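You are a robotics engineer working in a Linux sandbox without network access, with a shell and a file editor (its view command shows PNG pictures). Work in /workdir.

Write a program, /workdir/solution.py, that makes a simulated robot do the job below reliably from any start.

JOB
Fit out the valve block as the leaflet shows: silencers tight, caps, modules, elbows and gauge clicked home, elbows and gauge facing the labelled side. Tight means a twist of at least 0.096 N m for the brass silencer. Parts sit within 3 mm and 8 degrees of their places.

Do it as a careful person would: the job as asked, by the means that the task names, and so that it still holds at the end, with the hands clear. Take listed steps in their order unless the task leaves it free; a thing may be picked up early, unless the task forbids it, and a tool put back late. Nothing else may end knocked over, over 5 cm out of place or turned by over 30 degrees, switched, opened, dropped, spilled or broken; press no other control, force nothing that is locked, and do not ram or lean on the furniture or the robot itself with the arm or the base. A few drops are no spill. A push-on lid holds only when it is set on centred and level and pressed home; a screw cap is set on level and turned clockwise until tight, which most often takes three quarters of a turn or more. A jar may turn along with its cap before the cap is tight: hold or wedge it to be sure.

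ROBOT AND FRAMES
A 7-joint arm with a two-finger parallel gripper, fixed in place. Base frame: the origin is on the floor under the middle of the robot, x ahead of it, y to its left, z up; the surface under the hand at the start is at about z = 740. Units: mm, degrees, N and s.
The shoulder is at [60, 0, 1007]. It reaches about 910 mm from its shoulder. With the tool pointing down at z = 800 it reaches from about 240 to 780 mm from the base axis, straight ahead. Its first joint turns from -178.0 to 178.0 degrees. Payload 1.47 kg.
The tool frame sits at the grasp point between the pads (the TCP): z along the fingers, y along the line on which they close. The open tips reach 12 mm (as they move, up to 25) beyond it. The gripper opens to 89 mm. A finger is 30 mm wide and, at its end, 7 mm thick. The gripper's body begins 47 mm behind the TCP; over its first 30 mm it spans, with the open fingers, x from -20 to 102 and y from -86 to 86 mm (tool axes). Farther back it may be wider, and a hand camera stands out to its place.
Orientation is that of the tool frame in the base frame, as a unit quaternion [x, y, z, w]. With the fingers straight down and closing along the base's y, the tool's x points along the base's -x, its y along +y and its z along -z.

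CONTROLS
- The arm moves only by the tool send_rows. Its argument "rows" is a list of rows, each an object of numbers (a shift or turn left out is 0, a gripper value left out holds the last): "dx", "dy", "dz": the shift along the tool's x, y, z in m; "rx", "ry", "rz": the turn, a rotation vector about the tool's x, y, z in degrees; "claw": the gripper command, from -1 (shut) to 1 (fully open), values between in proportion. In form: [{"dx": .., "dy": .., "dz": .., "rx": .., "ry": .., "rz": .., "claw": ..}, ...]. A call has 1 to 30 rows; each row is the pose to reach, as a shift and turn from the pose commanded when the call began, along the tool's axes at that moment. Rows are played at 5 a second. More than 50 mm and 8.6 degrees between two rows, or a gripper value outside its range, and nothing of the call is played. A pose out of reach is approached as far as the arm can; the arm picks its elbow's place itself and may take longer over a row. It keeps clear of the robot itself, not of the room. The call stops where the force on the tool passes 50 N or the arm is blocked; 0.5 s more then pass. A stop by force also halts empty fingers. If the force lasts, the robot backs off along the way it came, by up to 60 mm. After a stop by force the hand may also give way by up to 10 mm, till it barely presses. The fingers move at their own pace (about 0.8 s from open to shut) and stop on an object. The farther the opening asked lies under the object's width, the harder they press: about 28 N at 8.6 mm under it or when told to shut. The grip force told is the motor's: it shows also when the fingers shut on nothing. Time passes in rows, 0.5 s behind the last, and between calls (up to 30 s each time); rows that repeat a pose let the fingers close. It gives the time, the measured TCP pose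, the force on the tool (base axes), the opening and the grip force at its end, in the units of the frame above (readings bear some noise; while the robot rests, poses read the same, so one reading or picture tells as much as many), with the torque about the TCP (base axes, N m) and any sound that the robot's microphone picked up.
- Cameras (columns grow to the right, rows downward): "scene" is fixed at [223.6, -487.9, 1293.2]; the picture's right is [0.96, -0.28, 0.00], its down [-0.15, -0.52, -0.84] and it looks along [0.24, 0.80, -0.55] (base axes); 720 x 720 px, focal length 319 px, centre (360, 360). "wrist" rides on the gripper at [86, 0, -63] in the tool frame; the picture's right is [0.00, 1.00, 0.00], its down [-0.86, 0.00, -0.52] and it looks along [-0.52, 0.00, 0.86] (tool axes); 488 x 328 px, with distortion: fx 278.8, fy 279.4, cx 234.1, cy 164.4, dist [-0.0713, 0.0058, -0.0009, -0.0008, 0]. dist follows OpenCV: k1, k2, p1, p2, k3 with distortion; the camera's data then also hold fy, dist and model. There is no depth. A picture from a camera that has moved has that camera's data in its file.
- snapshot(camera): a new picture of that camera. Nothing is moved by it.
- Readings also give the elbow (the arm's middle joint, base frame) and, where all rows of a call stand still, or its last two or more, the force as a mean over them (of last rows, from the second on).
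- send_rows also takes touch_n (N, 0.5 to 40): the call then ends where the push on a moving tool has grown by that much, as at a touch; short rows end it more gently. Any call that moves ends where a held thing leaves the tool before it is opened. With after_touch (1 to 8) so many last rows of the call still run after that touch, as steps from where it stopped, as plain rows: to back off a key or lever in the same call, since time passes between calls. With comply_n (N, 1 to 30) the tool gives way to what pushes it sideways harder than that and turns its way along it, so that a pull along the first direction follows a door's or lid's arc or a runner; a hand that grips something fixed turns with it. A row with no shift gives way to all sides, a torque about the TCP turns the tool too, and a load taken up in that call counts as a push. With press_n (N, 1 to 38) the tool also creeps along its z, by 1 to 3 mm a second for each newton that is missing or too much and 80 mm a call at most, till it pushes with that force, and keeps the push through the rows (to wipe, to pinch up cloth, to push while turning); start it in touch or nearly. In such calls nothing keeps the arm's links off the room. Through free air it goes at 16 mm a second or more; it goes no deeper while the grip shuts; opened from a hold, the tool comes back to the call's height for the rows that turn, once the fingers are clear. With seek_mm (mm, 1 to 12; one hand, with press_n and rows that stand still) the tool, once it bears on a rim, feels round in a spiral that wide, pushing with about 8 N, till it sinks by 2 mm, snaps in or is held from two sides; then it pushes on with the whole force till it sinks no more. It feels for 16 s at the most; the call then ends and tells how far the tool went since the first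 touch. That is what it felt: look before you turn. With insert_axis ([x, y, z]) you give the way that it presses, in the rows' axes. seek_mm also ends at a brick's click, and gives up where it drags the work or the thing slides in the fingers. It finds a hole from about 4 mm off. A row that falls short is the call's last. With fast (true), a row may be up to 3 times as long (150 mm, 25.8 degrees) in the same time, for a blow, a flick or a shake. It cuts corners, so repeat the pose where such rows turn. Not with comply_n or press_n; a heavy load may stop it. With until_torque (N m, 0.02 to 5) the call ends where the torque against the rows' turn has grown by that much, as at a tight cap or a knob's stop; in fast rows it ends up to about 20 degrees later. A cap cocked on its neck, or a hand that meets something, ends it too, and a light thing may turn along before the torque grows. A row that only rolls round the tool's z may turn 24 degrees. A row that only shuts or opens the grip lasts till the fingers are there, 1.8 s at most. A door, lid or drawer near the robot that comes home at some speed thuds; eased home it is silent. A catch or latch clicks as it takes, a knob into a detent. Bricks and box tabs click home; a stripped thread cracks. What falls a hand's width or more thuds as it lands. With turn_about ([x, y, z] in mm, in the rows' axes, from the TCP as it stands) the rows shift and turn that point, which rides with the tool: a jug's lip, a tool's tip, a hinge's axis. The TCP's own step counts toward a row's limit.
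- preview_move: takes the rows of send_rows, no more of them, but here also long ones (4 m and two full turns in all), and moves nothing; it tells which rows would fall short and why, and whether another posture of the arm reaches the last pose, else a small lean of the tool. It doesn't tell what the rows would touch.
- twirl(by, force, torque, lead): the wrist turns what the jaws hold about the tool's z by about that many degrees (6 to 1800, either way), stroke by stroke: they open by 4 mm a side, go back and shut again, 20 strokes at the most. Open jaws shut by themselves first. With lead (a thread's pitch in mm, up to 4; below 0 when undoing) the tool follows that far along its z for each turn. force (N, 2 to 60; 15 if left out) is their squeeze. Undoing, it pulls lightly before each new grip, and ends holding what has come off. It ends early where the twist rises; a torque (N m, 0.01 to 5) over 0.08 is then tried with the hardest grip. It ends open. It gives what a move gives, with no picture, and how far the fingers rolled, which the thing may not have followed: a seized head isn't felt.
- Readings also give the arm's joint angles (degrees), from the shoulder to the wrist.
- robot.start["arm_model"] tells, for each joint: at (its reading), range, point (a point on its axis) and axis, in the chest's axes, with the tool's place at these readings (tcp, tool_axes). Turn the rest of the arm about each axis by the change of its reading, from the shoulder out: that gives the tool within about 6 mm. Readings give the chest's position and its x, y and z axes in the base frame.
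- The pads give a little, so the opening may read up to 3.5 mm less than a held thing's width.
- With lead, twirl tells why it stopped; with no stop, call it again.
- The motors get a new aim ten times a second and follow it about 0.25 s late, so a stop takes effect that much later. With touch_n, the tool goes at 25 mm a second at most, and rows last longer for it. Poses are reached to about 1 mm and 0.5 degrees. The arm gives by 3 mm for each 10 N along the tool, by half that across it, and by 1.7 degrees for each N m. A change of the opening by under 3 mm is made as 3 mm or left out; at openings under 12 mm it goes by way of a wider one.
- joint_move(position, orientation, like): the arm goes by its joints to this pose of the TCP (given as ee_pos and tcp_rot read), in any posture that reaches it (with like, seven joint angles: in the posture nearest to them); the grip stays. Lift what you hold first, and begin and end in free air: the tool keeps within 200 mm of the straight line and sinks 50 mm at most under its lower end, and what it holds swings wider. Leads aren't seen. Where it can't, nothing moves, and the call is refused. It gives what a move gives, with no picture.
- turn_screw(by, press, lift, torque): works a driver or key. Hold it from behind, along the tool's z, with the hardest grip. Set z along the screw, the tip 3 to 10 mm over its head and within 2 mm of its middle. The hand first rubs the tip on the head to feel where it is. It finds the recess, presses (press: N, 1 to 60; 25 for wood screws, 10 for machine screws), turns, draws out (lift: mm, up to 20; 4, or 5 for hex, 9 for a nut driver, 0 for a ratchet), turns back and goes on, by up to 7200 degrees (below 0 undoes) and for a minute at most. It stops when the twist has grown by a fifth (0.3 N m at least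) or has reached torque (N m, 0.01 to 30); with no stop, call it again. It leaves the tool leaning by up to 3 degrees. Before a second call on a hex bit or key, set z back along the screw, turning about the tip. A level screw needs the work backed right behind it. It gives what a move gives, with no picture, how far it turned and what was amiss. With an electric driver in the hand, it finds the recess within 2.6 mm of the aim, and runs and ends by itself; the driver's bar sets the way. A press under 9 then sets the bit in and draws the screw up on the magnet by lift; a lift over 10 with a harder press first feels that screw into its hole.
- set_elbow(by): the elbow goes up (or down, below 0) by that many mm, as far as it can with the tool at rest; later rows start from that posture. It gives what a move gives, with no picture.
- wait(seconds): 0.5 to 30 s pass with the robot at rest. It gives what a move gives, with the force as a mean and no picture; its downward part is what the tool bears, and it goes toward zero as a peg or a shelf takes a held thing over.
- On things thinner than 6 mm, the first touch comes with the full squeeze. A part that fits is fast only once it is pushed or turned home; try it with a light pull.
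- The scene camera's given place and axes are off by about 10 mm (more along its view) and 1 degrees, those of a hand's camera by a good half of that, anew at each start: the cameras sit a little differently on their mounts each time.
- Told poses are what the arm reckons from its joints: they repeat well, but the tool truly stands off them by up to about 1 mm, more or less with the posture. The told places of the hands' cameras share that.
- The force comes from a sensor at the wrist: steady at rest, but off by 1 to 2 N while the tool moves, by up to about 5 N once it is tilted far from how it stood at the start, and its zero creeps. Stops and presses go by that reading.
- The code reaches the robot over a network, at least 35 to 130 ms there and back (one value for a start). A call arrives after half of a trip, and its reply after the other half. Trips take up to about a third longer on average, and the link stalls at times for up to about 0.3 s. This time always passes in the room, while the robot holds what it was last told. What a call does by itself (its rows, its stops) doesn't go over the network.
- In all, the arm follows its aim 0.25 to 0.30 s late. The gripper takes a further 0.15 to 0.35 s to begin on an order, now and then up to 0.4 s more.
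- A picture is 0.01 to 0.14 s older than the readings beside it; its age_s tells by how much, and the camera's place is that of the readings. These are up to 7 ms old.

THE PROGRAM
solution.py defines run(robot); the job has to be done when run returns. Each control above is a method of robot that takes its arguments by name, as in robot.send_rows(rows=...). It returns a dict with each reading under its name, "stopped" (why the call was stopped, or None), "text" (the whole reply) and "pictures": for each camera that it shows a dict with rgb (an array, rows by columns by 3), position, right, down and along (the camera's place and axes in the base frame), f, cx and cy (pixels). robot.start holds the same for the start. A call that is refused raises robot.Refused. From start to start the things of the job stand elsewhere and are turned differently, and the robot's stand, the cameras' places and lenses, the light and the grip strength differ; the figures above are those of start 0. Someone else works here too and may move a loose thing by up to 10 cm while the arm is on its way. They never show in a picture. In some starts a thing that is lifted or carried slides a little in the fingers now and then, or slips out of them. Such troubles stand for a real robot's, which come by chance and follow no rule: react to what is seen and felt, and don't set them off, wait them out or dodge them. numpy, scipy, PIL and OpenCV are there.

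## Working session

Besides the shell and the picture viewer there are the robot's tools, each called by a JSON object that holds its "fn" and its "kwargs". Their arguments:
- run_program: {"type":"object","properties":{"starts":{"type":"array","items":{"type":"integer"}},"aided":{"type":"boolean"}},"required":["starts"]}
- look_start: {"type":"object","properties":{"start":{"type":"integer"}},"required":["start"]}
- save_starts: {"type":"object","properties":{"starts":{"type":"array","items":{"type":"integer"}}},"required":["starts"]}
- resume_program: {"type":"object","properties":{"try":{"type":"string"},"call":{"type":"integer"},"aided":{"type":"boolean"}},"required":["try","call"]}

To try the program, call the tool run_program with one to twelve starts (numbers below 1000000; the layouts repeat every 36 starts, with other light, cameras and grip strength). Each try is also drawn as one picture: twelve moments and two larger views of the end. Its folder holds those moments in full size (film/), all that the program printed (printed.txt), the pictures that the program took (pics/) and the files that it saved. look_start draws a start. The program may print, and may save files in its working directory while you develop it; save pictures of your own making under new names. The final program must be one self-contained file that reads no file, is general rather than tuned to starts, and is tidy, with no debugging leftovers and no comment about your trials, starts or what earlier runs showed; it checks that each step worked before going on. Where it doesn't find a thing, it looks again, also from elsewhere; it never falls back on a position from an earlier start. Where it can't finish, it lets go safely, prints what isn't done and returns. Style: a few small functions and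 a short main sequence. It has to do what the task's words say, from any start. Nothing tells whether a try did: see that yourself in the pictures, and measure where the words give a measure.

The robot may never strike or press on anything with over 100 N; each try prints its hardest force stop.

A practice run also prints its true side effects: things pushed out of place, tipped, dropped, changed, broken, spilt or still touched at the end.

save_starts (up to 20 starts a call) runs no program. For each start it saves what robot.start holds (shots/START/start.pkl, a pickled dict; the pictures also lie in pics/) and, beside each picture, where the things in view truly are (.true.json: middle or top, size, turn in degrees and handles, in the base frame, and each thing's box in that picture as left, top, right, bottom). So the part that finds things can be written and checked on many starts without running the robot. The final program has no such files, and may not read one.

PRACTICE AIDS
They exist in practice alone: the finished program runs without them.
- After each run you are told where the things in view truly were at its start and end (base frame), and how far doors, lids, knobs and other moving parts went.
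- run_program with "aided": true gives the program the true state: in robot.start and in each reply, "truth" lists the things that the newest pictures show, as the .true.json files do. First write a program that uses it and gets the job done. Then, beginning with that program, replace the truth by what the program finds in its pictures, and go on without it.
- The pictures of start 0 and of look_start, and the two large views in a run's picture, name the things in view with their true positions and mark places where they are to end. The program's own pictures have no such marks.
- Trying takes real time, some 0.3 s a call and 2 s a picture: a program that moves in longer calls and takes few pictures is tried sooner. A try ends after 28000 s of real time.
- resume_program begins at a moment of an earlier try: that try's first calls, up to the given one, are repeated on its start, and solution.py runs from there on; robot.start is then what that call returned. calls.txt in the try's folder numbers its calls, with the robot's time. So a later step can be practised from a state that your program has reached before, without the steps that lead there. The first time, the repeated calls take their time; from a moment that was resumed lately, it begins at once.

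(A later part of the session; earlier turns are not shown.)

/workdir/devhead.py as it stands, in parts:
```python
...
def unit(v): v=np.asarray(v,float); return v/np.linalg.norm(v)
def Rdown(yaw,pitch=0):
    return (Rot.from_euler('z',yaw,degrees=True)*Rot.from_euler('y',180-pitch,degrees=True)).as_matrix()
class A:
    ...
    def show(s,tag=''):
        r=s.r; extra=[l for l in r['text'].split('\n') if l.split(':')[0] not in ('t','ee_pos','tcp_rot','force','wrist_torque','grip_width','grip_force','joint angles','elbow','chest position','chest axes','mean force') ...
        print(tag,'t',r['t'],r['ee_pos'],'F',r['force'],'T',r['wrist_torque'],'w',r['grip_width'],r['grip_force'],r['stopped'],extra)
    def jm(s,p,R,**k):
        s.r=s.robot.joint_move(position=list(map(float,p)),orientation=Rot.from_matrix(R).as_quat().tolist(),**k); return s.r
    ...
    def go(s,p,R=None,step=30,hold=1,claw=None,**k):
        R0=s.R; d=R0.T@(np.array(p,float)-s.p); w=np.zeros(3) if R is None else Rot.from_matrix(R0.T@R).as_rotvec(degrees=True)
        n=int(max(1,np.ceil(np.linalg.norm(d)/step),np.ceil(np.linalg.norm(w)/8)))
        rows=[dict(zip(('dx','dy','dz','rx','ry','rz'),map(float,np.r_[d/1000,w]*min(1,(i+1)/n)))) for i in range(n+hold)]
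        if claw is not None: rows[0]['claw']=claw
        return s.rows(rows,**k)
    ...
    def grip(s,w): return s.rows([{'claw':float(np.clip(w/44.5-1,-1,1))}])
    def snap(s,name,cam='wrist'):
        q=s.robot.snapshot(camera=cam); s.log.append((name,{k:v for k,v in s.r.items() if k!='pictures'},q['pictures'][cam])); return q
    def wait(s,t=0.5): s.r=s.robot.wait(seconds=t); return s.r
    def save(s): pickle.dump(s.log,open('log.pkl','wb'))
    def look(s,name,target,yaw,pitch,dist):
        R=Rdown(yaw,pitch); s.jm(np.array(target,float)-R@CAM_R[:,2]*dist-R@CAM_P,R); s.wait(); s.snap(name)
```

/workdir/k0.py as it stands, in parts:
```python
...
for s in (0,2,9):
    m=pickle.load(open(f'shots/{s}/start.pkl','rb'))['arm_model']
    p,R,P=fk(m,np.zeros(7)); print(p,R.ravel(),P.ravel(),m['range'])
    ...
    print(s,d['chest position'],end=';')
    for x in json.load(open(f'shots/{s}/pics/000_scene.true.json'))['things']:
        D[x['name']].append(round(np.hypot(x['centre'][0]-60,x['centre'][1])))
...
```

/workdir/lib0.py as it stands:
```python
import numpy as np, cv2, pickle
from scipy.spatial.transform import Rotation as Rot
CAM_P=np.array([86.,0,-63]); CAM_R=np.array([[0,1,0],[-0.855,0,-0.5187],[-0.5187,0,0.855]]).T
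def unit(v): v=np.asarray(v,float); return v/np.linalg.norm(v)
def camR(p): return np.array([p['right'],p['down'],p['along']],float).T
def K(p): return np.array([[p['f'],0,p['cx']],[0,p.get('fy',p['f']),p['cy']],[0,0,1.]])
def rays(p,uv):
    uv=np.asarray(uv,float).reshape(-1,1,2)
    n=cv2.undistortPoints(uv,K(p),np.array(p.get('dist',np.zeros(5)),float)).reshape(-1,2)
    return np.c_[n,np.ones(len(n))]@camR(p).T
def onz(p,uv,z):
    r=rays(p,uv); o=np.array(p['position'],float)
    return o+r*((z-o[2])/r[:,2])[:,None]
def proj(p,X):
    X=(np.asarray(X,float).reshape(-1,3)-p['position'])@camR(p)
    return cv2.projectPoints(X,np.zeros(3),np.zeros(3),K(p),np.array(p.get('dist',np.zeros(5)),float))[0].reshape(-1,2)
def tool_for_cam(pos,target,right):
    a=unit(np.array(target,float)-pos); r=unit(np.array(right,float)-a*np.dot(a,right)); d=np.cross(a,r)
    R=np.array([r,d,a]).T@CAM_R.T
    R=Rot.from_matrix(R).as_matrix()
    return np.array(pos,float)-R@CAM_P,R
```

```bash
cd /workdir; ls -la --time-style=full-iso runs/005_start2/ runs/005_start2/pics | awk '{print $7,$9}' | sed -n '1,12p;60,70p'; cat >> devhead.py <<'EOF'
class Kin:
    def __init__(s,start):
        m=start['arm_model']; s.at=np.array(m['at']); s.lo,s.hi=np.array(m['range']).T
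        o=np.array(start['chest position']); s.ax=np.array([unit(a) for a in m['axis']]); s.pt=np.array(m['point'])+o
        s.tcp=np.array(m['tcp'])+o; s.R0=Rot.from_matrix(np.array(m['tool_axes']).T).as_matrix()
    def fk(s,q):
        R=np.eye(3);t=np.zeros(3);P=[];Ax=[]
        for a,p,d in zip(s.ax,s.pt,np.radians(q-s.at)):
            P.append(R@p+t);Ax.append(R@a);r=Rot.from_rotvec(a*d).as_matrix(); t=R@(p-r@p)+t; R=R@r
        return R@s.tcp+t,R@s.R0,np.array(P),np.array(Ax)
    def ik(s,p,R):
        az=np.degrees(np.arctan2(p[1],p[0]-60)); best=None
        yaw=np.degrees(np.arctan2(R[1,1],R[0,1]))-90
        for q7 in ((az-yaw+360)%360-180,):
          for q3 in (0,-25,25):
            q=np.array([az-q3*0.3,15,q3,105,0,60,np.clip(q7,-170,170)])
            for i in range(80):
                x,Q,P,Ax=s.fk(q); e=np.r_[(p-x)/300,Rot.from_matrix(R@Q.T).as_rotvec()]
                J=np.r_[np.cross(Ax,x-P).T/300,Ax.T]; J[:,2]*=0.15
                d=J.T@np.linalg.solve(J@J.T+1e-3*np.eye(6),e); d[2]*=0.15
                q=np.clip(q+np.degrees(d)*min(1,0.4/(np.abs(d).max()+1e-9)),s.lo+1,s.hi-1)
                if np.abs(e).max()<1e-3: return q
def mv(a,p,R):
    q=a.kin.ik(np.array(p,float),R)
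    a.jm(p,R,**({} if q is None else dict(like=q.tolist()))); 
    if q is None or np.abs(q-a.r['joint angles']).max()>5: print('posture',q,a.r['joint angles'])
EOF
cat devhead.py - > solution.py <<'EOF'
def run(robot):
    a=A(robot); a.kin=Kin(robot.start)
    try:
        c=robot.start['pictures']['scene']
        mv(a,(450,-300,1000),Rdown(0)); a.show('jm')
        for yaw in (-60,-30): a.look('gauge',(642,-585,750),yaw,35,150); a.show('g')
        mv(a,(450,-300,1000),Rdown(0))
        mv(a,(400,100,1000),Rdown(60))
        mv(a,(330,250,850),Rdown(60)); a.show('go')
        a.go((330,250,800),Rdown(60)); a.show('go')
        a.go((330,250,800),Rdown(60)); a.show('go')
        for w in (89,60,45,35,25,18,12,0):
            a.go((330,250,772)); a.grip(w); a.show('grip %d'%w); a.snap('w%d'%w)
            a.go((330,250,745),step=1.0,hold=0,touch_n=3); a.show('  touch'); a.wait(); a.show('  rest'); print('   ',a.r['mean force'])
        a.go((330,250,900))
        P=np.array(c['position'])+230*np.array(c['along'])
        h=np.degrees(np.arctan2(c['along'][1],c['along'][0]))
        mv(a,(400,-300,1200),Rdown(-90))
        for w in (0,30,89):
          a.grip(w)
          for yaw in (h-90,h-180):
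            mv(a,P+[0,0,40],Rdown(yaw)); a.wait(); a.snap('side','scene'); a.show('side')
    finally: a.save()
EOF
```

```text
 
 
00:23:26.232844512 .
00:26:23.748852998 ..
00:00:00.000000000 calls.txt
00:23:26.220844511 film
00:00:00.000000000 film.png
00:23:11.680843816 log.pkl
00:23:11.664209733 pics
00:23:11.668843815 printed.txt
00:21:37.796907750 solution.py
 
00:00:00.000000000 071_wrist.png
00:00:00.000000000 075_wrist.json
00:00:00.000000000 075_wrist.png
00:00:00.000000000 079_wrist.json
00:00:00.000000000 079_wrist.png
00:00:00.000000000 082_wrist.json
00:00:00.000000000 082_wrist.png
00:00:00.000000000 086_wrist.json
00:00:00.000000000 086_wrist.png
00:00:00.000000000 090_wrist.json
00:00:00.000000000 090_wrist.png
```

{"fn": "run_program", "kwargs": {"starts": [2]}}

```text
start 2: the program crashed; ended at 82 s after 56 calls; force stops 0; side effects: none; picture: runs/008_start2/film.png
truly, at the start (base frame, mm): valve coil middle [462.0, 92.0, 757.0], turned -61.0 degrees; valve coil middle [576.0, -77.0, 757.0], turned 104.0 degrees; valve coil middle [588.0, 322.0, 757.0], turned 101.0 degrees; valve coil middle [380.0, 365.0, 757.0], turned -146.0 degrees; brass silencer middle [257.0, -277.0, 749.0], turned -178.0 degrees; brass silencer middle [291.0, -387.0, 749.0], turned 126.0 degrees; coil cap middle [455.0, 272.0, 747.0], turned 59.0 degrees; coil cap middle [359.0, 119.0, 747.0], turned -9.0 degrees; coil cap middle [314.0, -29.0, 747.0], turned 26.0 degrees; coil cap middle [354.0, 61.0, 747.0], turned 26.0 degrees; indicator module middle [252.0, 156.0, 750.0], turned -55.0 degrees; indicator module middle [426.0, 163.0, 750.0], turned 64.0 degrees; indicator module middle [321.0, -85.0, 750.0], turned 138.0 degrees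; indicator module middle [646.0, 127.0, 750.0], turned 66.0 degrees; air elbow middle [641.0, -386.0, 747.0], turned 44.0 degrees; air elbow middle [331.0, -218.0, 747.0], turned 111.0 degrees
truly, at the end (base frame, mm): valve coil middle [462.0, 92.0, 757.0], turned -61.0 degrees; valve coil middle [576.0, -77.0, 757.0], turned 104.0 degrees; valve coil middle [588.0, 322.0, 757.0], turned 101.0 degrees; valve coil middle [380.0, 365.0, 757.0], turned -146.0 degrees; brass silencer middle [257.0, -277.0, 749.0], turned -178.0 degrees; brass silencer middle [291.0, -387.0, 749.0], turned 126.0 degrees; coil cap middle [455.0, 272.0, 747.0], turned 59.0 degrees; coil cap middle [359.0, 119.0, 747.0], turned -9.0 degrees; coil cap middle [314.0, -29.0, 747.0], turned 26.0 degrees; coil cap middle [354.0, 61.0, 747.0], turned 26.0 degrees; indicator module middle [252.0, 156.0, 750.0], turned -55.0 degrees; indicator module middle [426.0, 163.0, 750.0], turned 64.0 degrees; indicator module middle [321.0, -85.0, 750.0], turned 138.0 degrees; indicator module middle [646.0, 127.0, 750.0], turned 66.0 degrees; air elbow middle [641.0, -386.0, 747.0], turned 44.0 degrees; air elbow middle [331.0, -218.0, 747.0], turned 111.0 degrees
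ool's z of: [10.0, -340.0]"]
  touch t 65.7 [329.8, 250.4, 765.2] F [0.2, 0.2, 0.6] T [-0.03, 0.02, 0.0] w 11.9 0.0 stopped in row 10: the force on the tool changed by as much as was asked; the commanded pose now lies on the row's line, as far along as the tool got ["joints allow a turn about the tool's z of: [10.0, -360.0]", "stopped in row 10: the force on the tool changed by as much as was asked; the commanded pose now lies on the row's line, as far along as the tool got"]
  rest t 66.7 [329.8, 250.4, 765.2] F [-0.2, 0.0, 0.8] T [0.0, -0.05, 0.0] w 11.9 0.0 None []
    [0.17, 0.18, 0.61]
grip 0 t 68.9 [330.7, 249.5, 772.0] F [0.1, 0.1, 0.3] T [-0.03, 0.0, 0.0] w 0.0 22.8 None ["joints allow a turn about the tool's z of: [10.0, -340.0]"]
  touch t 71.5 [330.1, 249.3, 764.5] F [0.4, -0.1, 0.8] T [0.01, 0.04, 0.0] w 0.0 22.7 stopped in row 10: the force on the tool changed by as much as was asked; the commanded pose now lies on the row's line, as far along as the tool got ["joints allow a turn about the tool's z of: [10.0, -360.0]", "stopped in row 10: the force on the tool changed by as much as was asked; the commanded pose now lies on the row's line, as far along as the tool got"]
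  rest t 72.5 [330.1, 249.3, 764.5] F [0.2, 0.0, 0.5] T [0.01, 0.0, 0.0] w 0.0 22.5 None []
    [0.2, 0.01, 0.68]
posture [ -41.44    1.27   -0.     76.54   -0.    102.19 -131.44] [-21.6, 1.5, -20.3, 76.4, 0.4, 102.2, -131.6]
Traceback (most recent call last):
  File "solution.py", line 84, in run
    mv(a,P+[0,0,40],Rdown(yaw)); a.wait(); a.snap('side','scene'); a.show('side')
    ~~^^^^^^^^^^^^^^^^^^^^^^^^^
  File "solution.py", line 61, in mv
    a.jm(p,R,**({} if q is None else dict(like=q.tolist())));
    ~~~~^^^^^^^^^^^^^^^^^^^^^^^^^^^^^^^^^^^^^^^^^^^^^^^^^^^^
  File "solution.py", line 20, in jm
    s.r=s.robot.joint_move(position=list(map(float,p)),orientation=Rot.from_matrix(R).as_quat().tolist(),**k); return s.r
        ~~~~~~~~~~~~~~~~~~^^^^^^^^^^^^^^^^^^^^^^^^^^^^^^^^^^^^^^^^^^^^^^^^^^^^^^^^^^^^^^^^^^^^^^^^^^^^^^^^^^^
Refused: it found no way there; nothing moved
```

```bash
cd /workdir; cat runs/008_start2/printed.txt | cut -c1-220
```

```text
jm t 2.0 [450.2, -299.0, 1000.6] F [0.1, -0.2, 0.1] T [0.02, 0.02, 0.0] w 88.9 0.0 None []
g t 9.2 [627.2, -557.8, 808.7] F [0.2, 0.2, 0.4] T [-0.01, 0.03, -0.02] w 88.9 0.1 None []
g t 16.8 [614.8, -569.7, 807.9] F [0.2, 0.2, 0.2] T [-0.03, 0.04, -0.02] w 88.9 0.0 None []
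go t 22.2 [330.1, 250.2, 850.2] F [0.4, 0.0, 0.2] T [-0.02, 0.07, -0.01] w 88.9 0.1 None []
go t 23.4 [329.8, 250.6, 799.8] F [0.2, -0.2, 0.3] T [0.03, 0.02, 0.0] w 88.9 0.1 None ["joints allow a turn about the tool's z of: [10.0, -330.0]"]
go t 24.3 [330.1, 249.6, 799.8] F [0.0, -0.3, -0.2] T [0.03, 0.01, 0.0] w 88.9 0.1 None ["joints allow a turn about the tool's z of: [10.0, -330.0]"]
grip 89 t 26.1 [329.8, 249.5, 772.0] F [0.3, -0.3, 0.2] T [0.02, 0.05, 0.0] w 88.9 0.1 None ["joints allow a turn about the tool's z of: [10.0, -340.0]"]
  touch t 31.1 [330.4, 250.1, 752.6] F [0.1, 0.0, 0.9] T [-0.01, 0.02, 0.0] w 88.9 0.0 stopped in row 22: the force on the tool changed by as much as was asked; the commanded pose now lies on the row's line, as far along
  rest t 32.2 [330.4, 250.1, 752.7] F [0.2, 0.1, 0.3] T [-0.03, 0.04, 0.0] w 88.9 0.0 None []
    [0.13, -0.07, 0.36]
grip 60 t 34.3 [329.8, 250.3, 771.9] F [0.1, 0.2, 0.2] T [-0.04, 0.02, 0.0] w 60.1 0.1 None ["joints allow a turn about the tool's z of: [10.0, -340.0]"]
  touch t 37.7 [329.7, 250.3, 761.3] F [0.1, -0.1, 1.1] T [0.01, 0.03, 0.01] w 60.1 0.4 stopped in row 14: the force on the tool changed by as much as was asked; the commanded pose now lies on the row's line, as far alon
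  rest t 38.7 [329.7, 250.3, 761.3] F [0.4, 0.0, 1.0] T [0.03, 0.06, 0.0] w 60.1 0.3 None []
    [0.21, 0.15, 0.96]
grip 45 t 40.8 [330.3, 249.5, 771.4] F [0.2, -0.1, 0.1] T [0.01, 0.02, 0.0] w 44.6 0.1 None ["joints allow a turn about the tool's z of: [10.0, -340.0]"]
  touch t 43.5 [330.1, 250.0, 763.7] F [0.1, 0.0, 0.3] T [0.0, 0.0, -0.01] w 44.6 0.1 stopped in row 10: the force on the tool changed by as much as was asked; the commanded pose now lies on the row's line, as far along 
  rest t 44.6 [330.0, 249.9, 763.7] F [0.0, 0.1, 0.3] T [-0.02, -0.01, 0.0] w 44.6 0.2 None []
    [-0.16, 0.0, 0.26]
grip 35 t 46.5 [330.0, 250.0, 772.2] F [0.0, -0.2, 0.0] T [0.02, -0.01, 0.0] w 34.9 0.0 None ["joints allow a turn about the tool's z of: [10.0, -340.0]"]
  touch t 49.1 [329.8, 249.8, 764.7] F [0.4, -0.2, 0.8] T [0.03, 0.03, -0.01] w 34.9 0.0 stopped in row 10: the force on the tool changed by as much as was asked; the commanded pose now lies on the row's line, as far alo
  rest t 50.2 [329.8, 249.7, 764.7] F [0.1, -0.2, 0.8] T [0.02, 0.0, 0.0] w 34.9 0.0 None []
    [0.22, -0.03, 0.55]
grip 25 t 52.1 [330.3, 250.4, 772.3] F [-0.1, 0.3, 0.3] T [-0.05, -0.02, -0.01] w 24.8 0.1 None ["joints allow a turn about the tool's z of: [10.0, -340.0]"]
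  touch t 54.4 [330.4, 250.3, 765.3] F [0.2, 0.1, 1.8] T [-0.05, 0.03, 0.0] w 24.8 0.0 stopped in row 9: the force on the tool changed by as much as was asked; the commanded pose now lies on the row's line, as far along 
  rest t 55.5 [330.3, 250.2, 765.4] F [0.1, 0.3, 0.5] T [-0.05, 0.01, 0.0] w 24.8 0.0 None []
    [0.09, 0.08, 0.79]
grip 18 t 57.6 [329.8, 249.9, 771.5] F [0.3, 0.4, 0.6] T [-0.06, 0.04, -0.01] w 18.0 0.0 None ["joints allow a turn about the tool's z of: [10.0, -340.0]"]
  touch t 60.0 [329.9, 250.1, 765.2] F [-0.1, 0.0, 1.0] T [-0.02, -0.02, -0.01] w 18.0 0.1 stopped in row 9: the force on the tool changed by as much as was asked; the commanded pose now lies on the row's line, as far al
  rest t 61.0 [329.9, 250.1, 765.2] F [-0.2, 0.1, 0.5] T [-0.03, -0.03, 0.0] w 18.0 0.0 None []
    [-0.1, 0.06, 0.85]
grip 12 t 63.2 [330.0, 250.1, 772.2] F [-0.1, 0.1, 0.5] T [-0.01, -0.02, -0.01] w 11.9 0.2 None ["joints allow a turn about the tool's z of: [10.0, -340.0]"]
  touch t 65.7 [329.8, 250.4, 765.2] F [0.2, 0.2, 0.6] T [-0.03, 0.02, 0.0] w 11.9 0.0 stopped in row 10: the force on the tool changed by as much as was asked; the commanded pose now lies on the row's line, as far along
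  rest t 66.7 [329.8, 250.4, 765.2] F [-0.2, 0.0, 0.8] T [0.0, -0.05, 0.0] w 11.9 0.0 None []
    [0.17, 0.18, 0.61]
grip 0 t 68.9 [330.7, 249.5, 772.0] F [0.1, 0.1, 0.3] T [-0.03, 0.0, 0.0] w 0.0 22.8 None ["joints allow a turn about the tool's z of: [10.0, -340.0]"]
  touch t 71.5 [330.1, 249.3, 764.5] F [0.4, -0.1, 0.8] T [0.01, 0.04, 0.0] w 0.0 22.7 stopped in row 10: the force on the tool changed by as much as was asked; the commanded pose now lies on the row's line, as far along
  rest t 72.5 [330.1, 249.3, 764.5] F [0.2, 0.0, 0.5] T [0.01, 0.0, 0.0] w 0.0 22.5 None []
    [0.2, 0.01, 0.68]
posture [ -41.44    1.27   -0.     76.54   -0.    102.19 -131.44] [-21.6, 1.5, -20.3, 76.4, 0.4, 102.2, -131.6]
Traceback (most recent call last):
  File "solution.py", line 84, in run
    mv(a,P+[0,0,40],Rdown(yaw)); a.wait(); a.snap('side','scene'); a.show('side')
    ~~^^^^^^^^^^^^^^^^^^^^^^^^^
  File "solution.py", line 61, in mv
    a.jm(p,R,**({} if q is None else dict(like=q.tolist())));
    ~~~~^^^^^^^^^^^^^^^^^^^^^^^^^^^^^^^^^^^^^^^^^^^^^^^^^^^^
  File "solution.py", line 20, in jm
    s.r=s.robot.joint_move(position=list(map(float,p)),orientation=Rot.from_matrix(R).as_quat().tolist(),**k); return s.r
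        ~~~~~~~~~~~~~~~~~~^^^^^^^^^^^^^^^^^^^^^^^^^^^^^^^^^^^^^^^^^^^^^^^^^^^^^^^^^^^^^^^^^^^^^^^^^^^^^^^^^^^
Refused: it found no way there; nothing moved
```

```bash
cd /workdir; cat > top0.py <<'EOF'
from lib0 import *
import json
out=[]
S=3.6
for s in range(20):
    d=pickle.load(open(f'shots/{s}/start.pkl','rb'));p=d['pictures']['scene']
    ys,xs=np.meshgrid(np.arange(900,-900,-S),np.arange(1100,-200,-S))
    uv=proj(p,np.c_[xs.ravel(),ys.ravel(),np.full(xs.size,745)]).astype(np.float32).reshape(*xs.shape,2)
    im=cv2.remap(p['rgb'],uv[...,0],uv[...,1],cv2.INTER_LINEAR)[...,::-1].copy()
    c=lambda x,y:(int((900-y)/S),int((1100-x)/S))
    cv2.circle(im,c(60,0),int(720/S),(0,255,0),1); cv2.circle(im,c(60,0),4,(0,255,0),-1)
    for t in json.load(open(f'shots/{s}/pics/000_scene.true.json'))['things']:
        r=np.hypot(t['centre'][0]-60,t['centre'][1])
        if r>715 and t['name']!='leaflet': cv2.putText(im,t['name'].split()[-1][:3]+'%d'%r,c(*t['centre'][:2]),0,0.4,(0,0,255),1)
    cv2.putText(im,str(s),(4,20),0,0.7,(0,255,255),2)
    out.append(im)
cv2.imwrite('tmp/a.png',np.vstack([np.hstack(out[i:i+4]) for i in range(0,20,4)]))
EOF
python3 top0.py
```

```text
(no output)
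```

View /workdir/tmp/a.png

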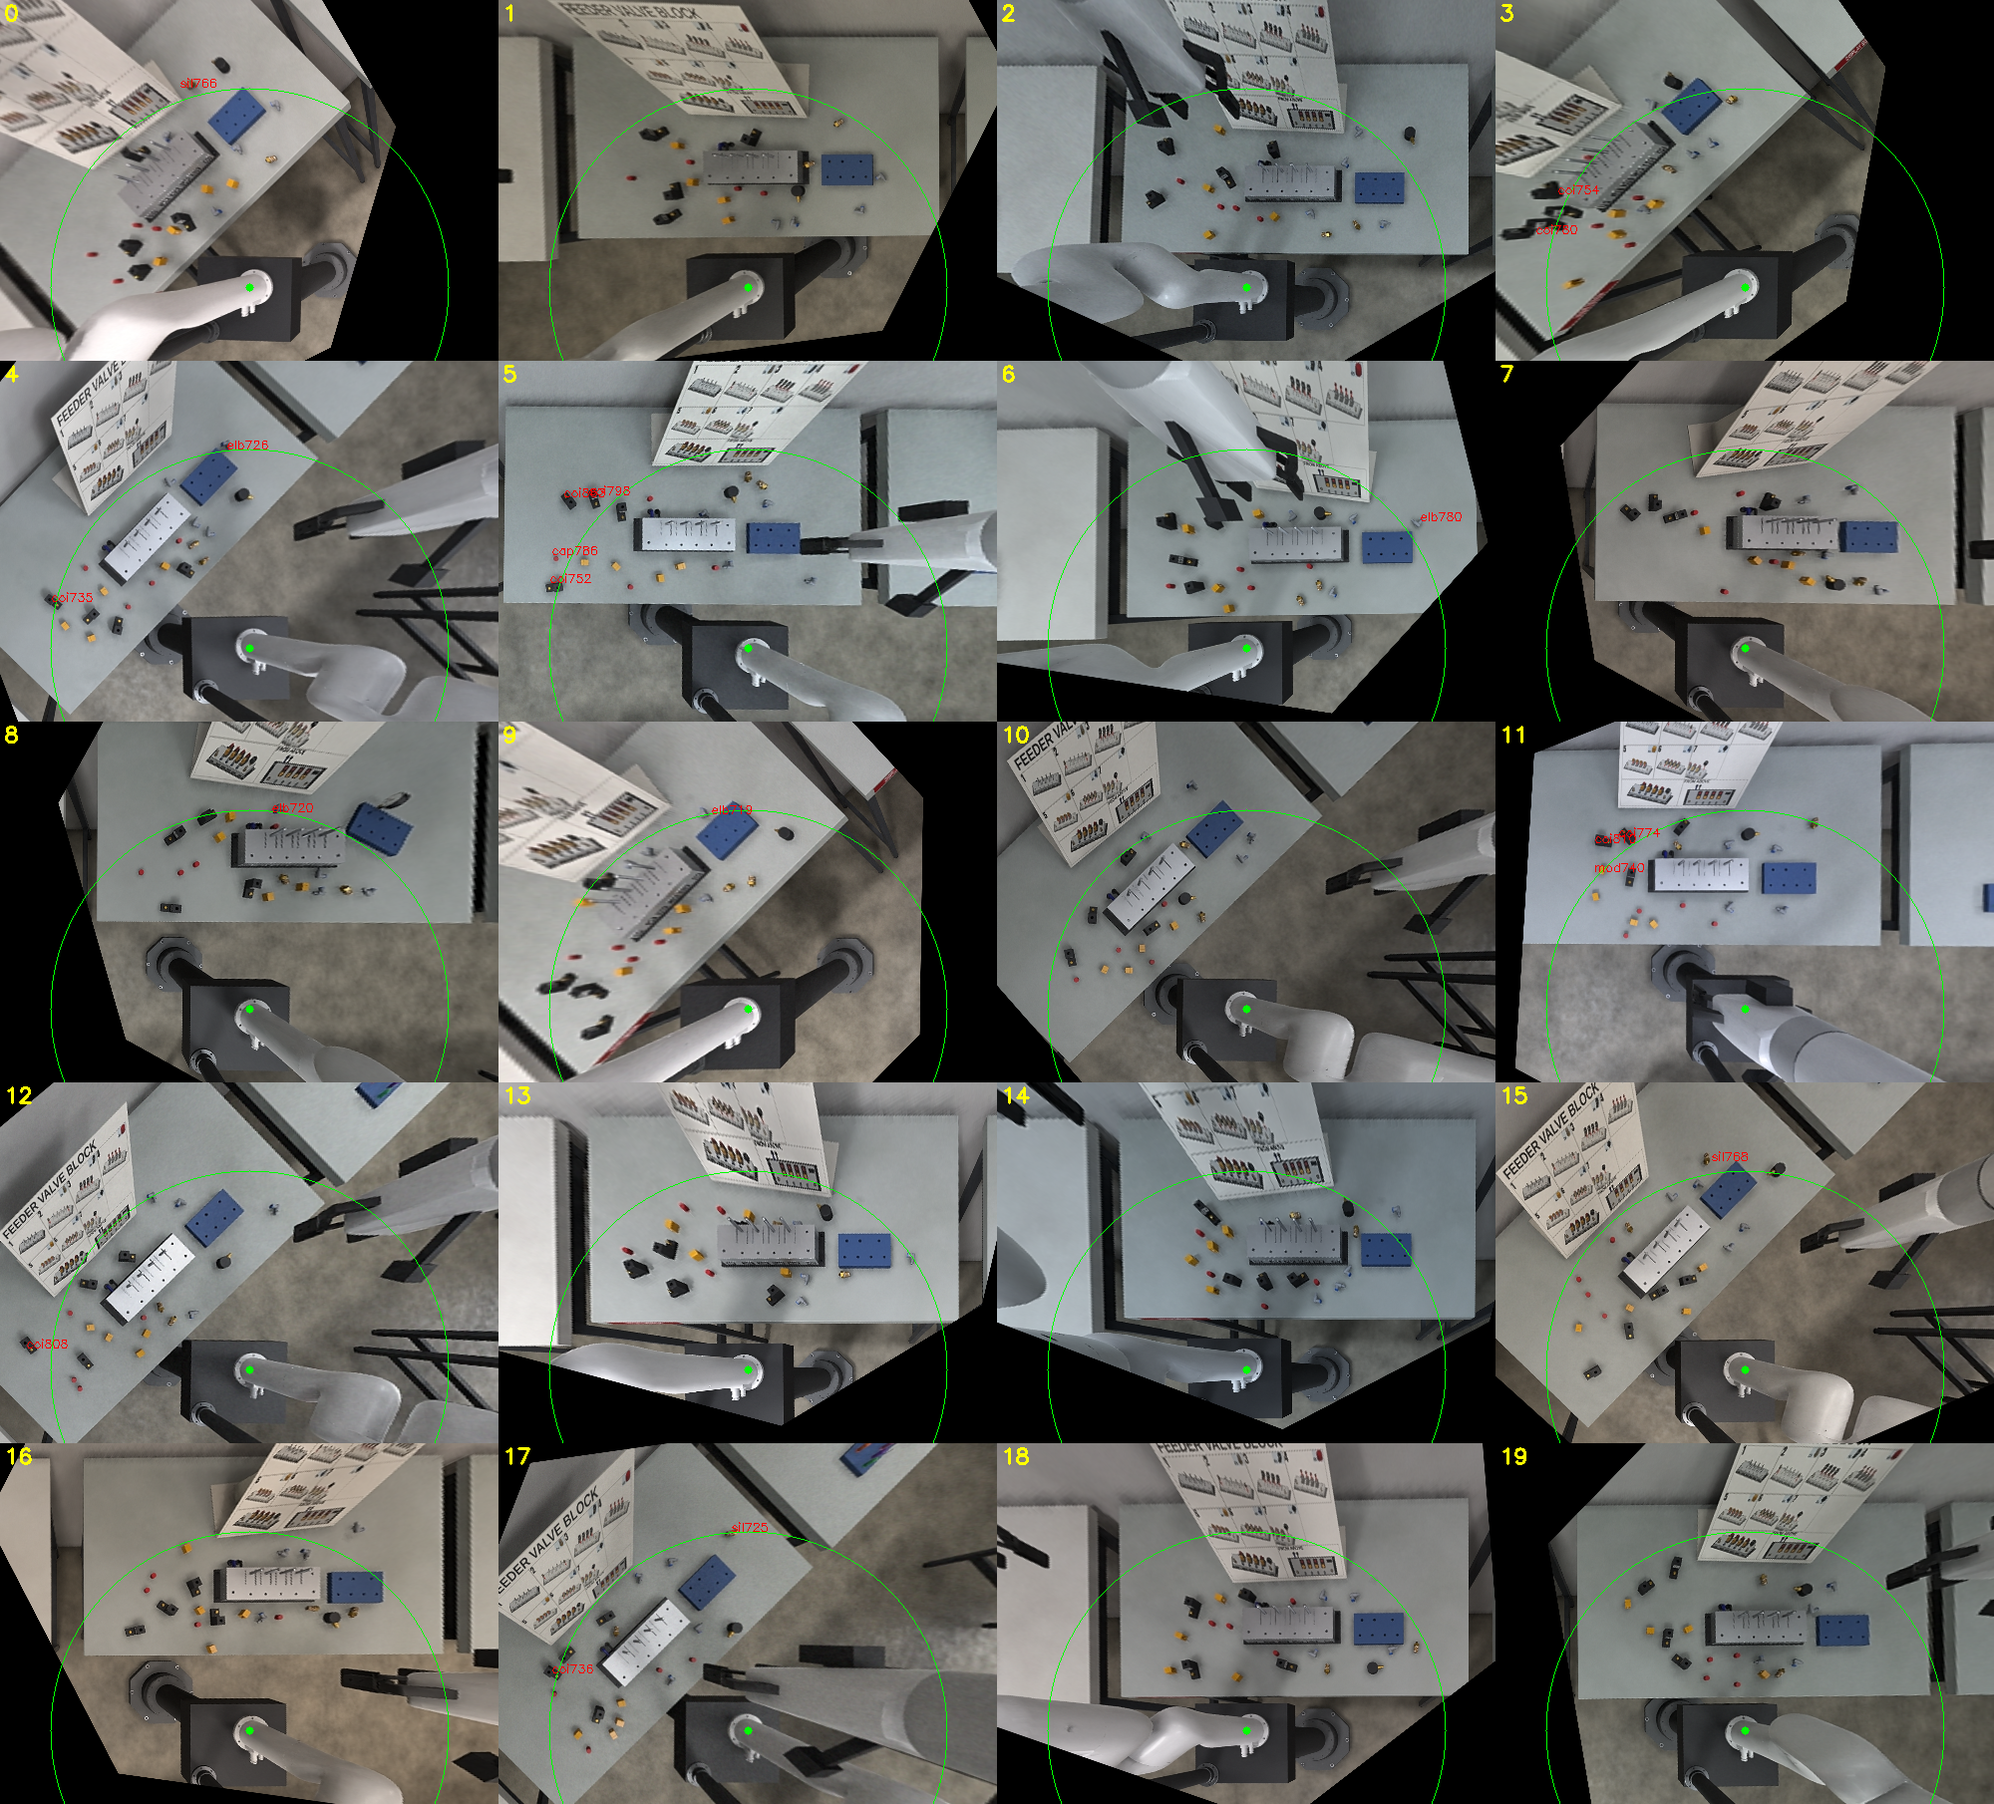

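```bash
cd /workdir; cat devhead.py - > solution.py <<'EOF'
def run(robot):
    a=A(robot); a.kin=Kin(robot.start)
    try:
        c=robot.start['pictures']['scene']
        P=np.array(c['position'])+250*np.array(c['along'])
        h=np.degrees(np.arctan2(c['along'][1],c['along'][0]))
        mv(a,(420,-200,1130),Rdown(-60))
        for yaw in (h-90,h-180):
          mv(a,P+[0,0,-10],Rdown(yaw))
          for w in (0,30,55,89):
            a.grip(w); a.snap('side','scene')
    finally: a.save()
EOF
python3 - <<'EOF'
import pickle,cv2,numpy as np
L=pickle.load(open('runs/005_start2/log.pkl','rb')); G=pickle.load(open('runs/008_start2/log.pkl','rb'))
ims=[L[i][2]['rgb'] for i in (11,12,13,14,15,16,17,18,19,20,21,22)]+[G[0][2]['rgb'],G[1][2]['rgb'],L[25][2]['rgb'][:,-380:],L[23][2]['rgb'][:, :300]]
ims=[cv2.resize(i[::-1,::-1][90:230,i.shape[1]//2-60:i.shape[1]//2+80] if k<14 else (i[::-1,::-1][90:230,-380+200:-380+340] if k==14 else i[::-1,::-1][90:230,0:140]),None,fx=3,fy=3,interpolation=cv2.INTER_CUBIC) for k,i in enumerate(ims)][:14]
ims+= [cv2.resize(G[k][2]['rgb'][::-1,::-1][:,80:408],(420,420)) for k in (5,9)]
m=np.vstack([np.hstack(ims[i:i+4]) for i in range(0,16,4)])
cv2.imwrite('tmp/a.png',np.clip(m[...,::-1]*1.5,0,255).astype(np.uint8))
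EOF
```

```text
(no output)
```

{"fn": "run_program", "kwargs": {"starts": [6,0,9]}}

```text
start 6: the program ran to its end; ended at 33 s after 19 calls; force stops 0; side effects: none; picture: runs/009_start6/film.png
truly, at the start (base frame, mm): valve coil middle [392.0, 211.0, 757.0], turned -9.0 degrees; valve coil middle [541.0, 110.0, 757.0], turned 117.0 degrees; valve coil middle [294.0, 187.0, 757.0], turned -163.0 degrees; valve coil middle [543.0, 276.0, 757.0], turned 97.0 degrees; brass silencer middle [243.0, -203.0, 749.0], turned -65.0 degrees; brass silencer middle [297.0, -271.0, 749.0], turned -80.0 degrees; coil cap middle [367.0, -236.0, 747.0], turned -9.0 degrees; coil cap middle [360.0, 17.0, 747.0], turned -44.0 degrees; coil cap middle [303.0, 275.0, 747.0], turned -33.0 degrees; coil cap middle [292.0, -22.0, 747.0], turned -74.0 degrees; indicator module middle [292.0, 95.0, 750.0], turned -43.0 degrees; indicator module middle [217.0, 56.0, 750.0], turned 15.0 degrees; indicator module middle [509.0, 204.0, 750.0], turned 11.0 degrees; indicator module middle [560.0, -53.0, 750.0], turned -76.0 degrees; air elbow middle [524.0, -628.0, 747.0], turned -42.0 degrees; air elbow middle [551.0, -170.0, 747.0], turned 39.0 degrees
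truly, at the end (base frame, mm): valve coil middle [392.0, 211.0, 757.0], turned -9.0 degrees; valve coil middle [294.0, 187.0, 757.0], turned -163.0 degrees; valve coil middle [543.0, 276.0, 757.0], turned 97.0 degrees; brass silencer middle [243.0, -203.0, 749.0], turned -65.0 degrees; brass silencer middle [297.0, -271.0, 749.0], turned -80.0 degrees; coil cap middle [367.0, -236.0, 747.0], turned -9.0 degrees; coil cap middle [303.0, 275.0, 747.0], turned -33.0 degrees; coil cap middle [292.0, -22.0, 747.0], turned -74.0 degrees; indicator module middle [292.0, 95.0, 750.0], turned -43.0 degrees; indicator module middle [217.0, 56.0, 750.0], turned 15.0 degrees; indicator module middle [509.0, 204.0, 750.0], turned 11.0 degrees; air elbow middle [524.0, -628.0, 747.0], turned -42.0 degrees; air elbow middle [273.0, -324.0, 747.0], turned -119.0 degrees; air elbow middle [540.0, -402.0, 747.0], turned -145.0 degrees; pressure gauge middle [558.0, -289.0, 750.0], turned 176.0 degrees; fitting board middle [430.0, -520.0, 747.0], turned -90.0 degrees
posture [-55.7   -2.23   0.   102.7    0.    79.53 166.69] [-49.5, -2.3, -6.2, 102.9, -0.1, 79.3, 167.0]
posture [ -55.7    -2.22    0.    102.69    0.     79.53 -103.31] [-41.4, -2.2, -13.9, 102.5, -0.6, 79.7, -103.1]

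start 0: the program ran to its end; ended at 29 s after 19 calls; force stops 0; side effects: none; picture: runs/009_start0/film.png
truly, at the start (base frame, mm): valve coil middle [190.0, 449.0, 757.0], turned -127.0 degrees; valve coil middle [103.0, 413.0, 757.0], turned -129.0 degrees; valve coil middle [535.0, 430.0, 757.0], turned 42.0 degrees; valve coil middle [286.0, 250.0, 757.0], turned -59.0 degrees; brass silencer middle [518.0, -51.0, 749.0], turned 20.0 degrees; brass silencer middle [785.0, 249.0, 749.0], turned -148.0 degrees; coil cap middle [70.0, 503.0, 747.0], turned -111.0 degrees; coil cap middle [274.0, 435.0, 747.0], turned 164.0 degrees; coil cap middle [263.0, 364.0, 747.0], turned -91.0 degrees; indicator module middle [146.0, 342.0, 750.0], turned 159.0 degrees; indicator module middle [406.0, 177.0, 750.0], turned -4.0 degrees; indicator module middle [428.0, 84.0, 750.0], turned -23.0 degrees; indicator module middle [258.0, 293.0, 750.0], turned -129.0 degrees; air elbow middle [598.0, 331.0, 747.0], turned -131.0 degrees; air elbow middle [333.0, 148.0, 747.0], turned -64.0 degrees; air elbow middle [550.0, 73.0, 747.0], turned 110.0 degrees
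truly, at the end (base frame, mm): valve coil middle [190.0, 449.0, 757.0], turned -127.0 degrees; valve coil middle [103.0, 413.0, 757.0], turned -129.0 degrees; valve coil middle [535.0, 430.0, 757.0], turned 42.0 degrees; valve coil middle [286.0, 250.0, 757.0], turned -59.0 degrees; brass silencer middle [518.0, -51.0, 749.0], turned 20.0 degrees; brass silencer middle [785.0, 249.0, 749.0], turned -148.0 degrees; indicator module middle [146.0, 342.0, 750.0], turned 159.0 degrees; indicator module middle [406.0, 177.0, 750.0], turned -4.0 degrees; indicator module middle [428.0, 84.0, 750.0], turned -23.0 degrees; air elbow middle [598.0, 331.0, 747.0], turned -131.0 degrees; air elbow middle [333.0, 148.0, 747.0], turned -64.0 degrees; air elbow middle [550.0, 73.0, 747.0], turned 110.0 degrees; air elbow middle [710.0, -62.0, 747.0], turned 104.0 degrees; pressure gauge middle [857.0, 143.0, 750.0], turned -19.0 degrees

start 9: the program ran to its end; ended at 28 s after 19 calls; force stops 0; side effects: none; picture: runs/009_start9/film.png
truly, at the start (base frame, mm): valve coil middle [184.0, 594.0, 757.0], turned 49.0 degrees; valve coil middle [34.0, 464.0, 757.0], turned 70.0 degrees; valve coil middle [151.0, 489.0, 757.0], turned -33.0 degrees; valve coil middle [530.0, 452.0, 757.0], turned 57.0 degrees; brass silencer middle [509.0, 36.0, 749.0], turned -143.0 degrees; brass silencer middle [530.0, -42.0, 749.0], turned 90.0 degrees; indicator module middle [435.0, 191.0, 750.0], turned 18.0 degrees; indicator module middle [220.0, 390.0, 750.0], turned 3.0 degrees; indicator module middle [359.0, 226.0, 750.0], turned 96.0 degrees; indicator module middle [458.0, 517.0, 750.0], turned -63.0 degrees; air elbow middle [767.0, 133.0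, 747.0], turned 21.0 degrees; air elbow middle [588.0, 371.0, 747.0], turned 159.0 degrees; air elbow middle [467.0, 113.0, 747.0], turned 127.0 degrees; air elbow middle [634.0, 319.0, 747.0], turned -1.0 degrees; pressure gauge middle [700.0, -151.0, 750.0], turned -20.0 degrees; leaflet middle [735.0, 463.0, 873.0], turned -51.0 degrees
truly, at the end (base frame, mm): valve coil middle [34.0, 464.0, 757.0], turned 70.0 degrees; brass silencer middle [509.0, 36.0, 749.0], turned -143.0 degrees; brass silencer middle [530.0, -42.0, 749.0], turned 90.0 degrees; indicator module middle [435.0, 191.0, 750.0], turned 18.0 degrees; indicator module middle [359.0, 226.0, 750.0], turned 96.0 degrees; air elbow middle [767.0, 133.0, 747.0], turned 21.0 degrees; air elbow middle [467.0, 113.0, 747.0], turned 127.0 degrees; pressure gauge middle [700.0, -151.0, 750.0], turned -20.0 degrees
```

```bash
cd /workdir; ls -la --time-style=full-iso runs/*/log.pkl runs/*/solution.py | awk '{print $7,$9}' | tail -8
```

```text
00:29:50.320862874 runs/008_start2/log.pkl
00:28:37.725802232 runs/008_start2/solution.py
00:31:48.816868538 runs/009_start0/log.pkl
00:31:25.616293398 runs/009_start0/solution.py
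00:31:44.816868347 runs/009_start6/log.pkl
00:31:17.720143142 runs/009_start6/solution.py
00:31:42.504868237 runs/009_start9/log.pkl
00:31:19.336610331 runs/009_start9/solution.py
```

View /workdir/tmp/a.png

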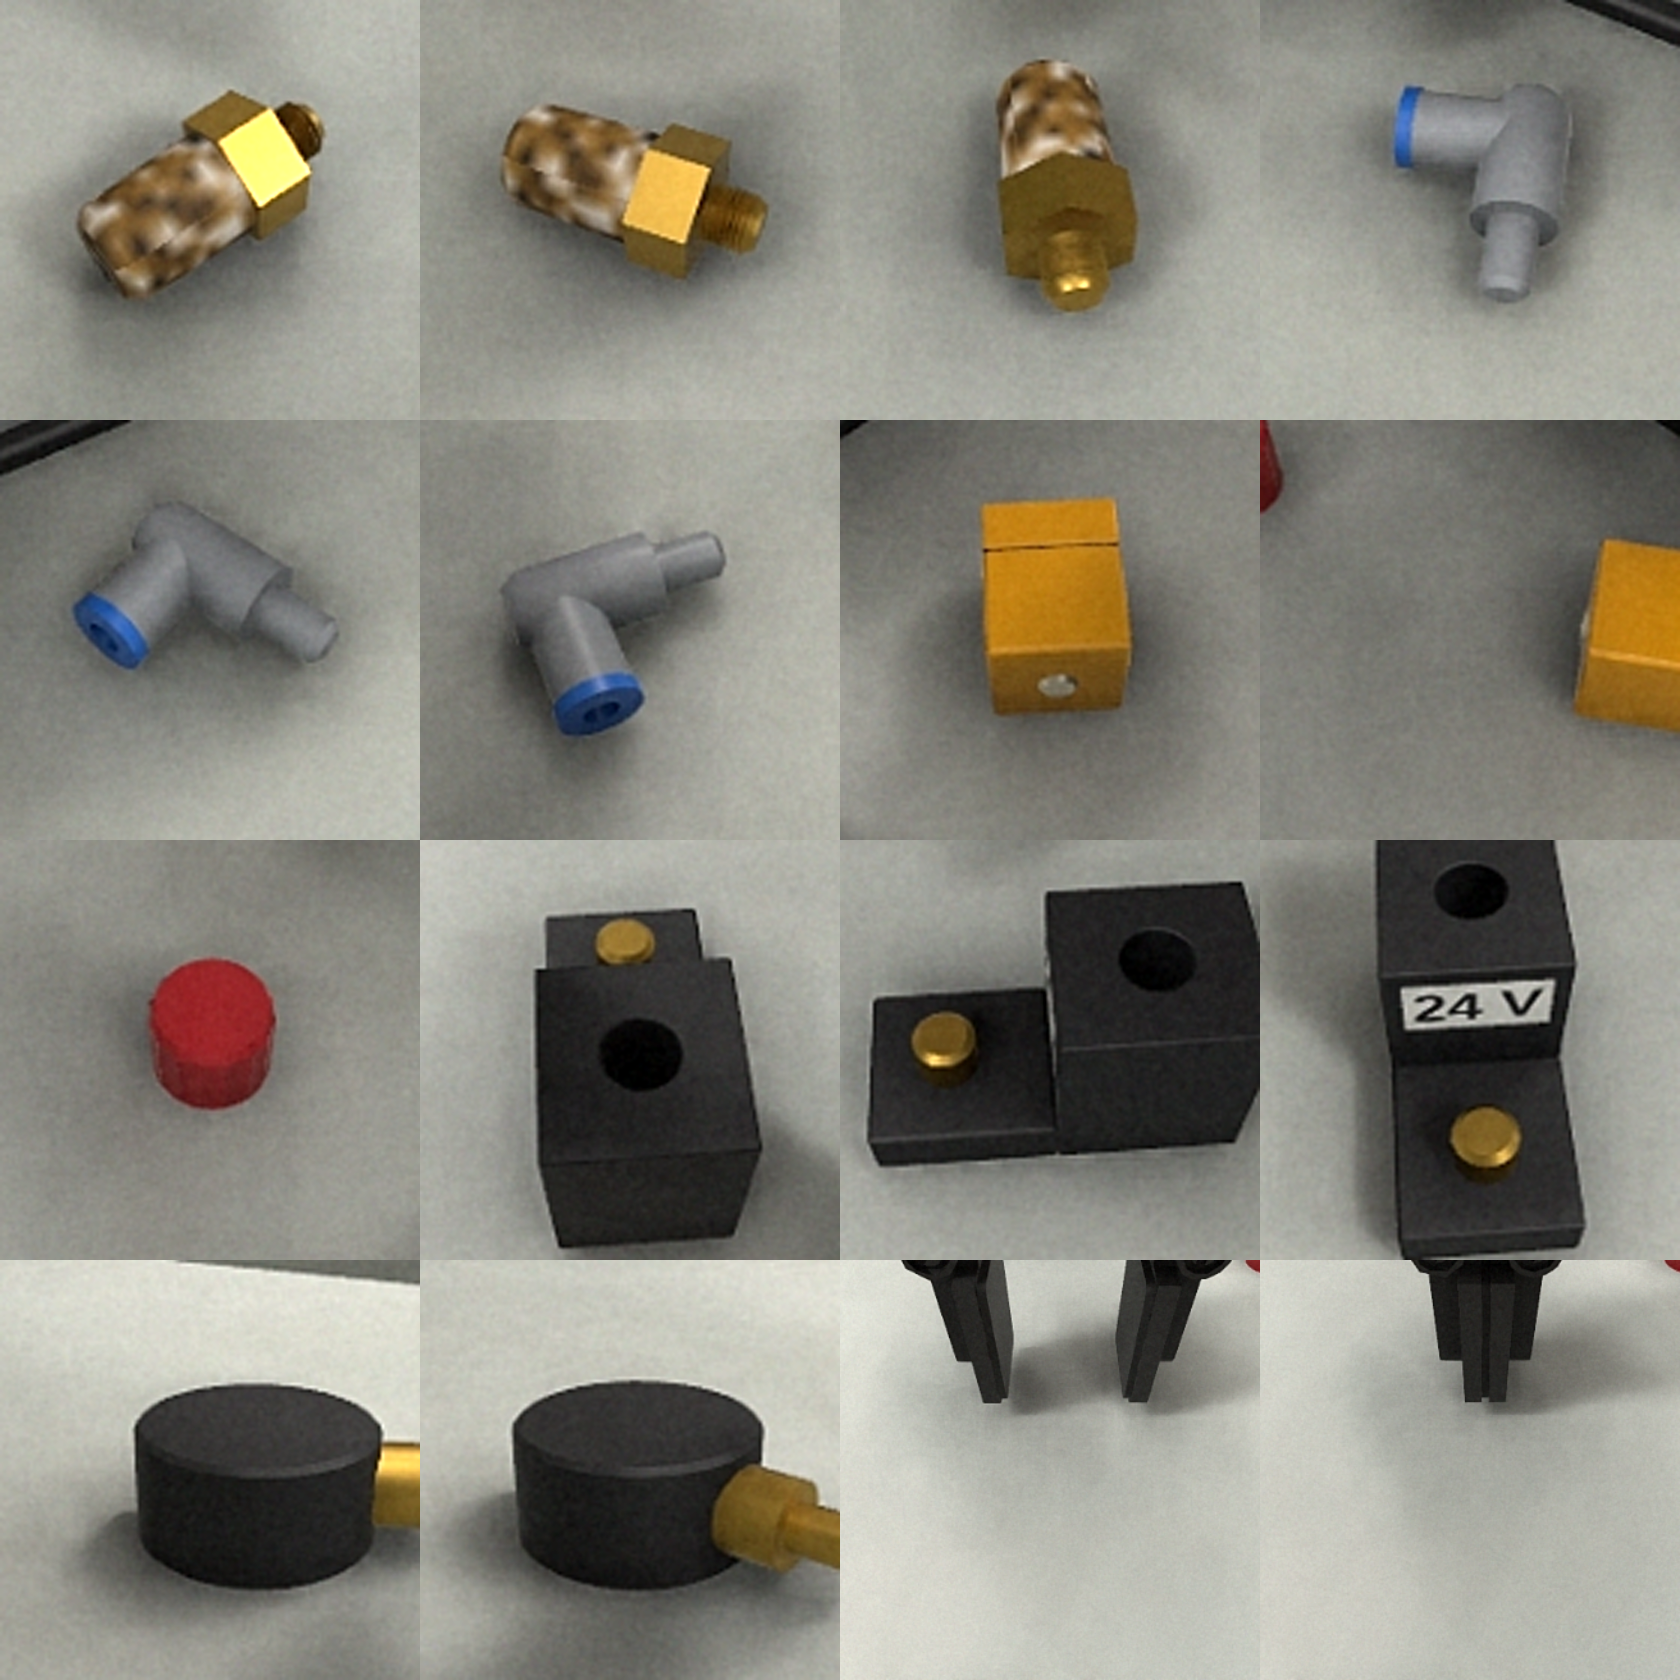

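```bash
cd /workdir; python3 - <<'EOF'
from lib0 import *
L=pickle.load(open('runs/009_start6/log.pkl','rb'))
ims=[]
for k in (0,1,3,4,5,7):
    n,r,p=L[k]; R=Rot.from_quat(r['tcp_rot']).as_matrix(); P=np.array(r['ee_pos'])
    s=0.45
    a,z=np.meshgrid(np.arange(-120,120,s),np.arange(-260,50,s))
    ax=R[:,0] if k<4 else R[:,1]
    X=P+a.reshape(-1,1)*ax+z.reshape(-1,1)*R[:,2]
    uv=proj(p,X).astype(np.float32).reshape(*a.shape,2)
    im=cv2.remap(p['rgb'],uv[...,0],uv[...,1],cv2.INTER_CUBIC)[...,::-1]
    im=(255*(im/255.)**0.6).astype(np.uint8).copy()
    for t in range(-120,121,20):
        for zz in range(-260,41,20): cv2.circle(im,(int((t+120)/s),int((zz+260)/s)),1 if (t or zz) else 4,(0,0,255) if t and zz else (0,255,0),-1)
    cv2.putText(im,('x' if k<4 else 'y')+' w=%.0f'%r['grip_width'],(5,20),0,0.7,(0,255,255),2)
    ims.append(im)
cv2.imwrite('tmp/a.png',np.vstack([np.hstack(ims[:3]),np.hstack(ims[3:])]))
EOF
```

```text
(no output)
```

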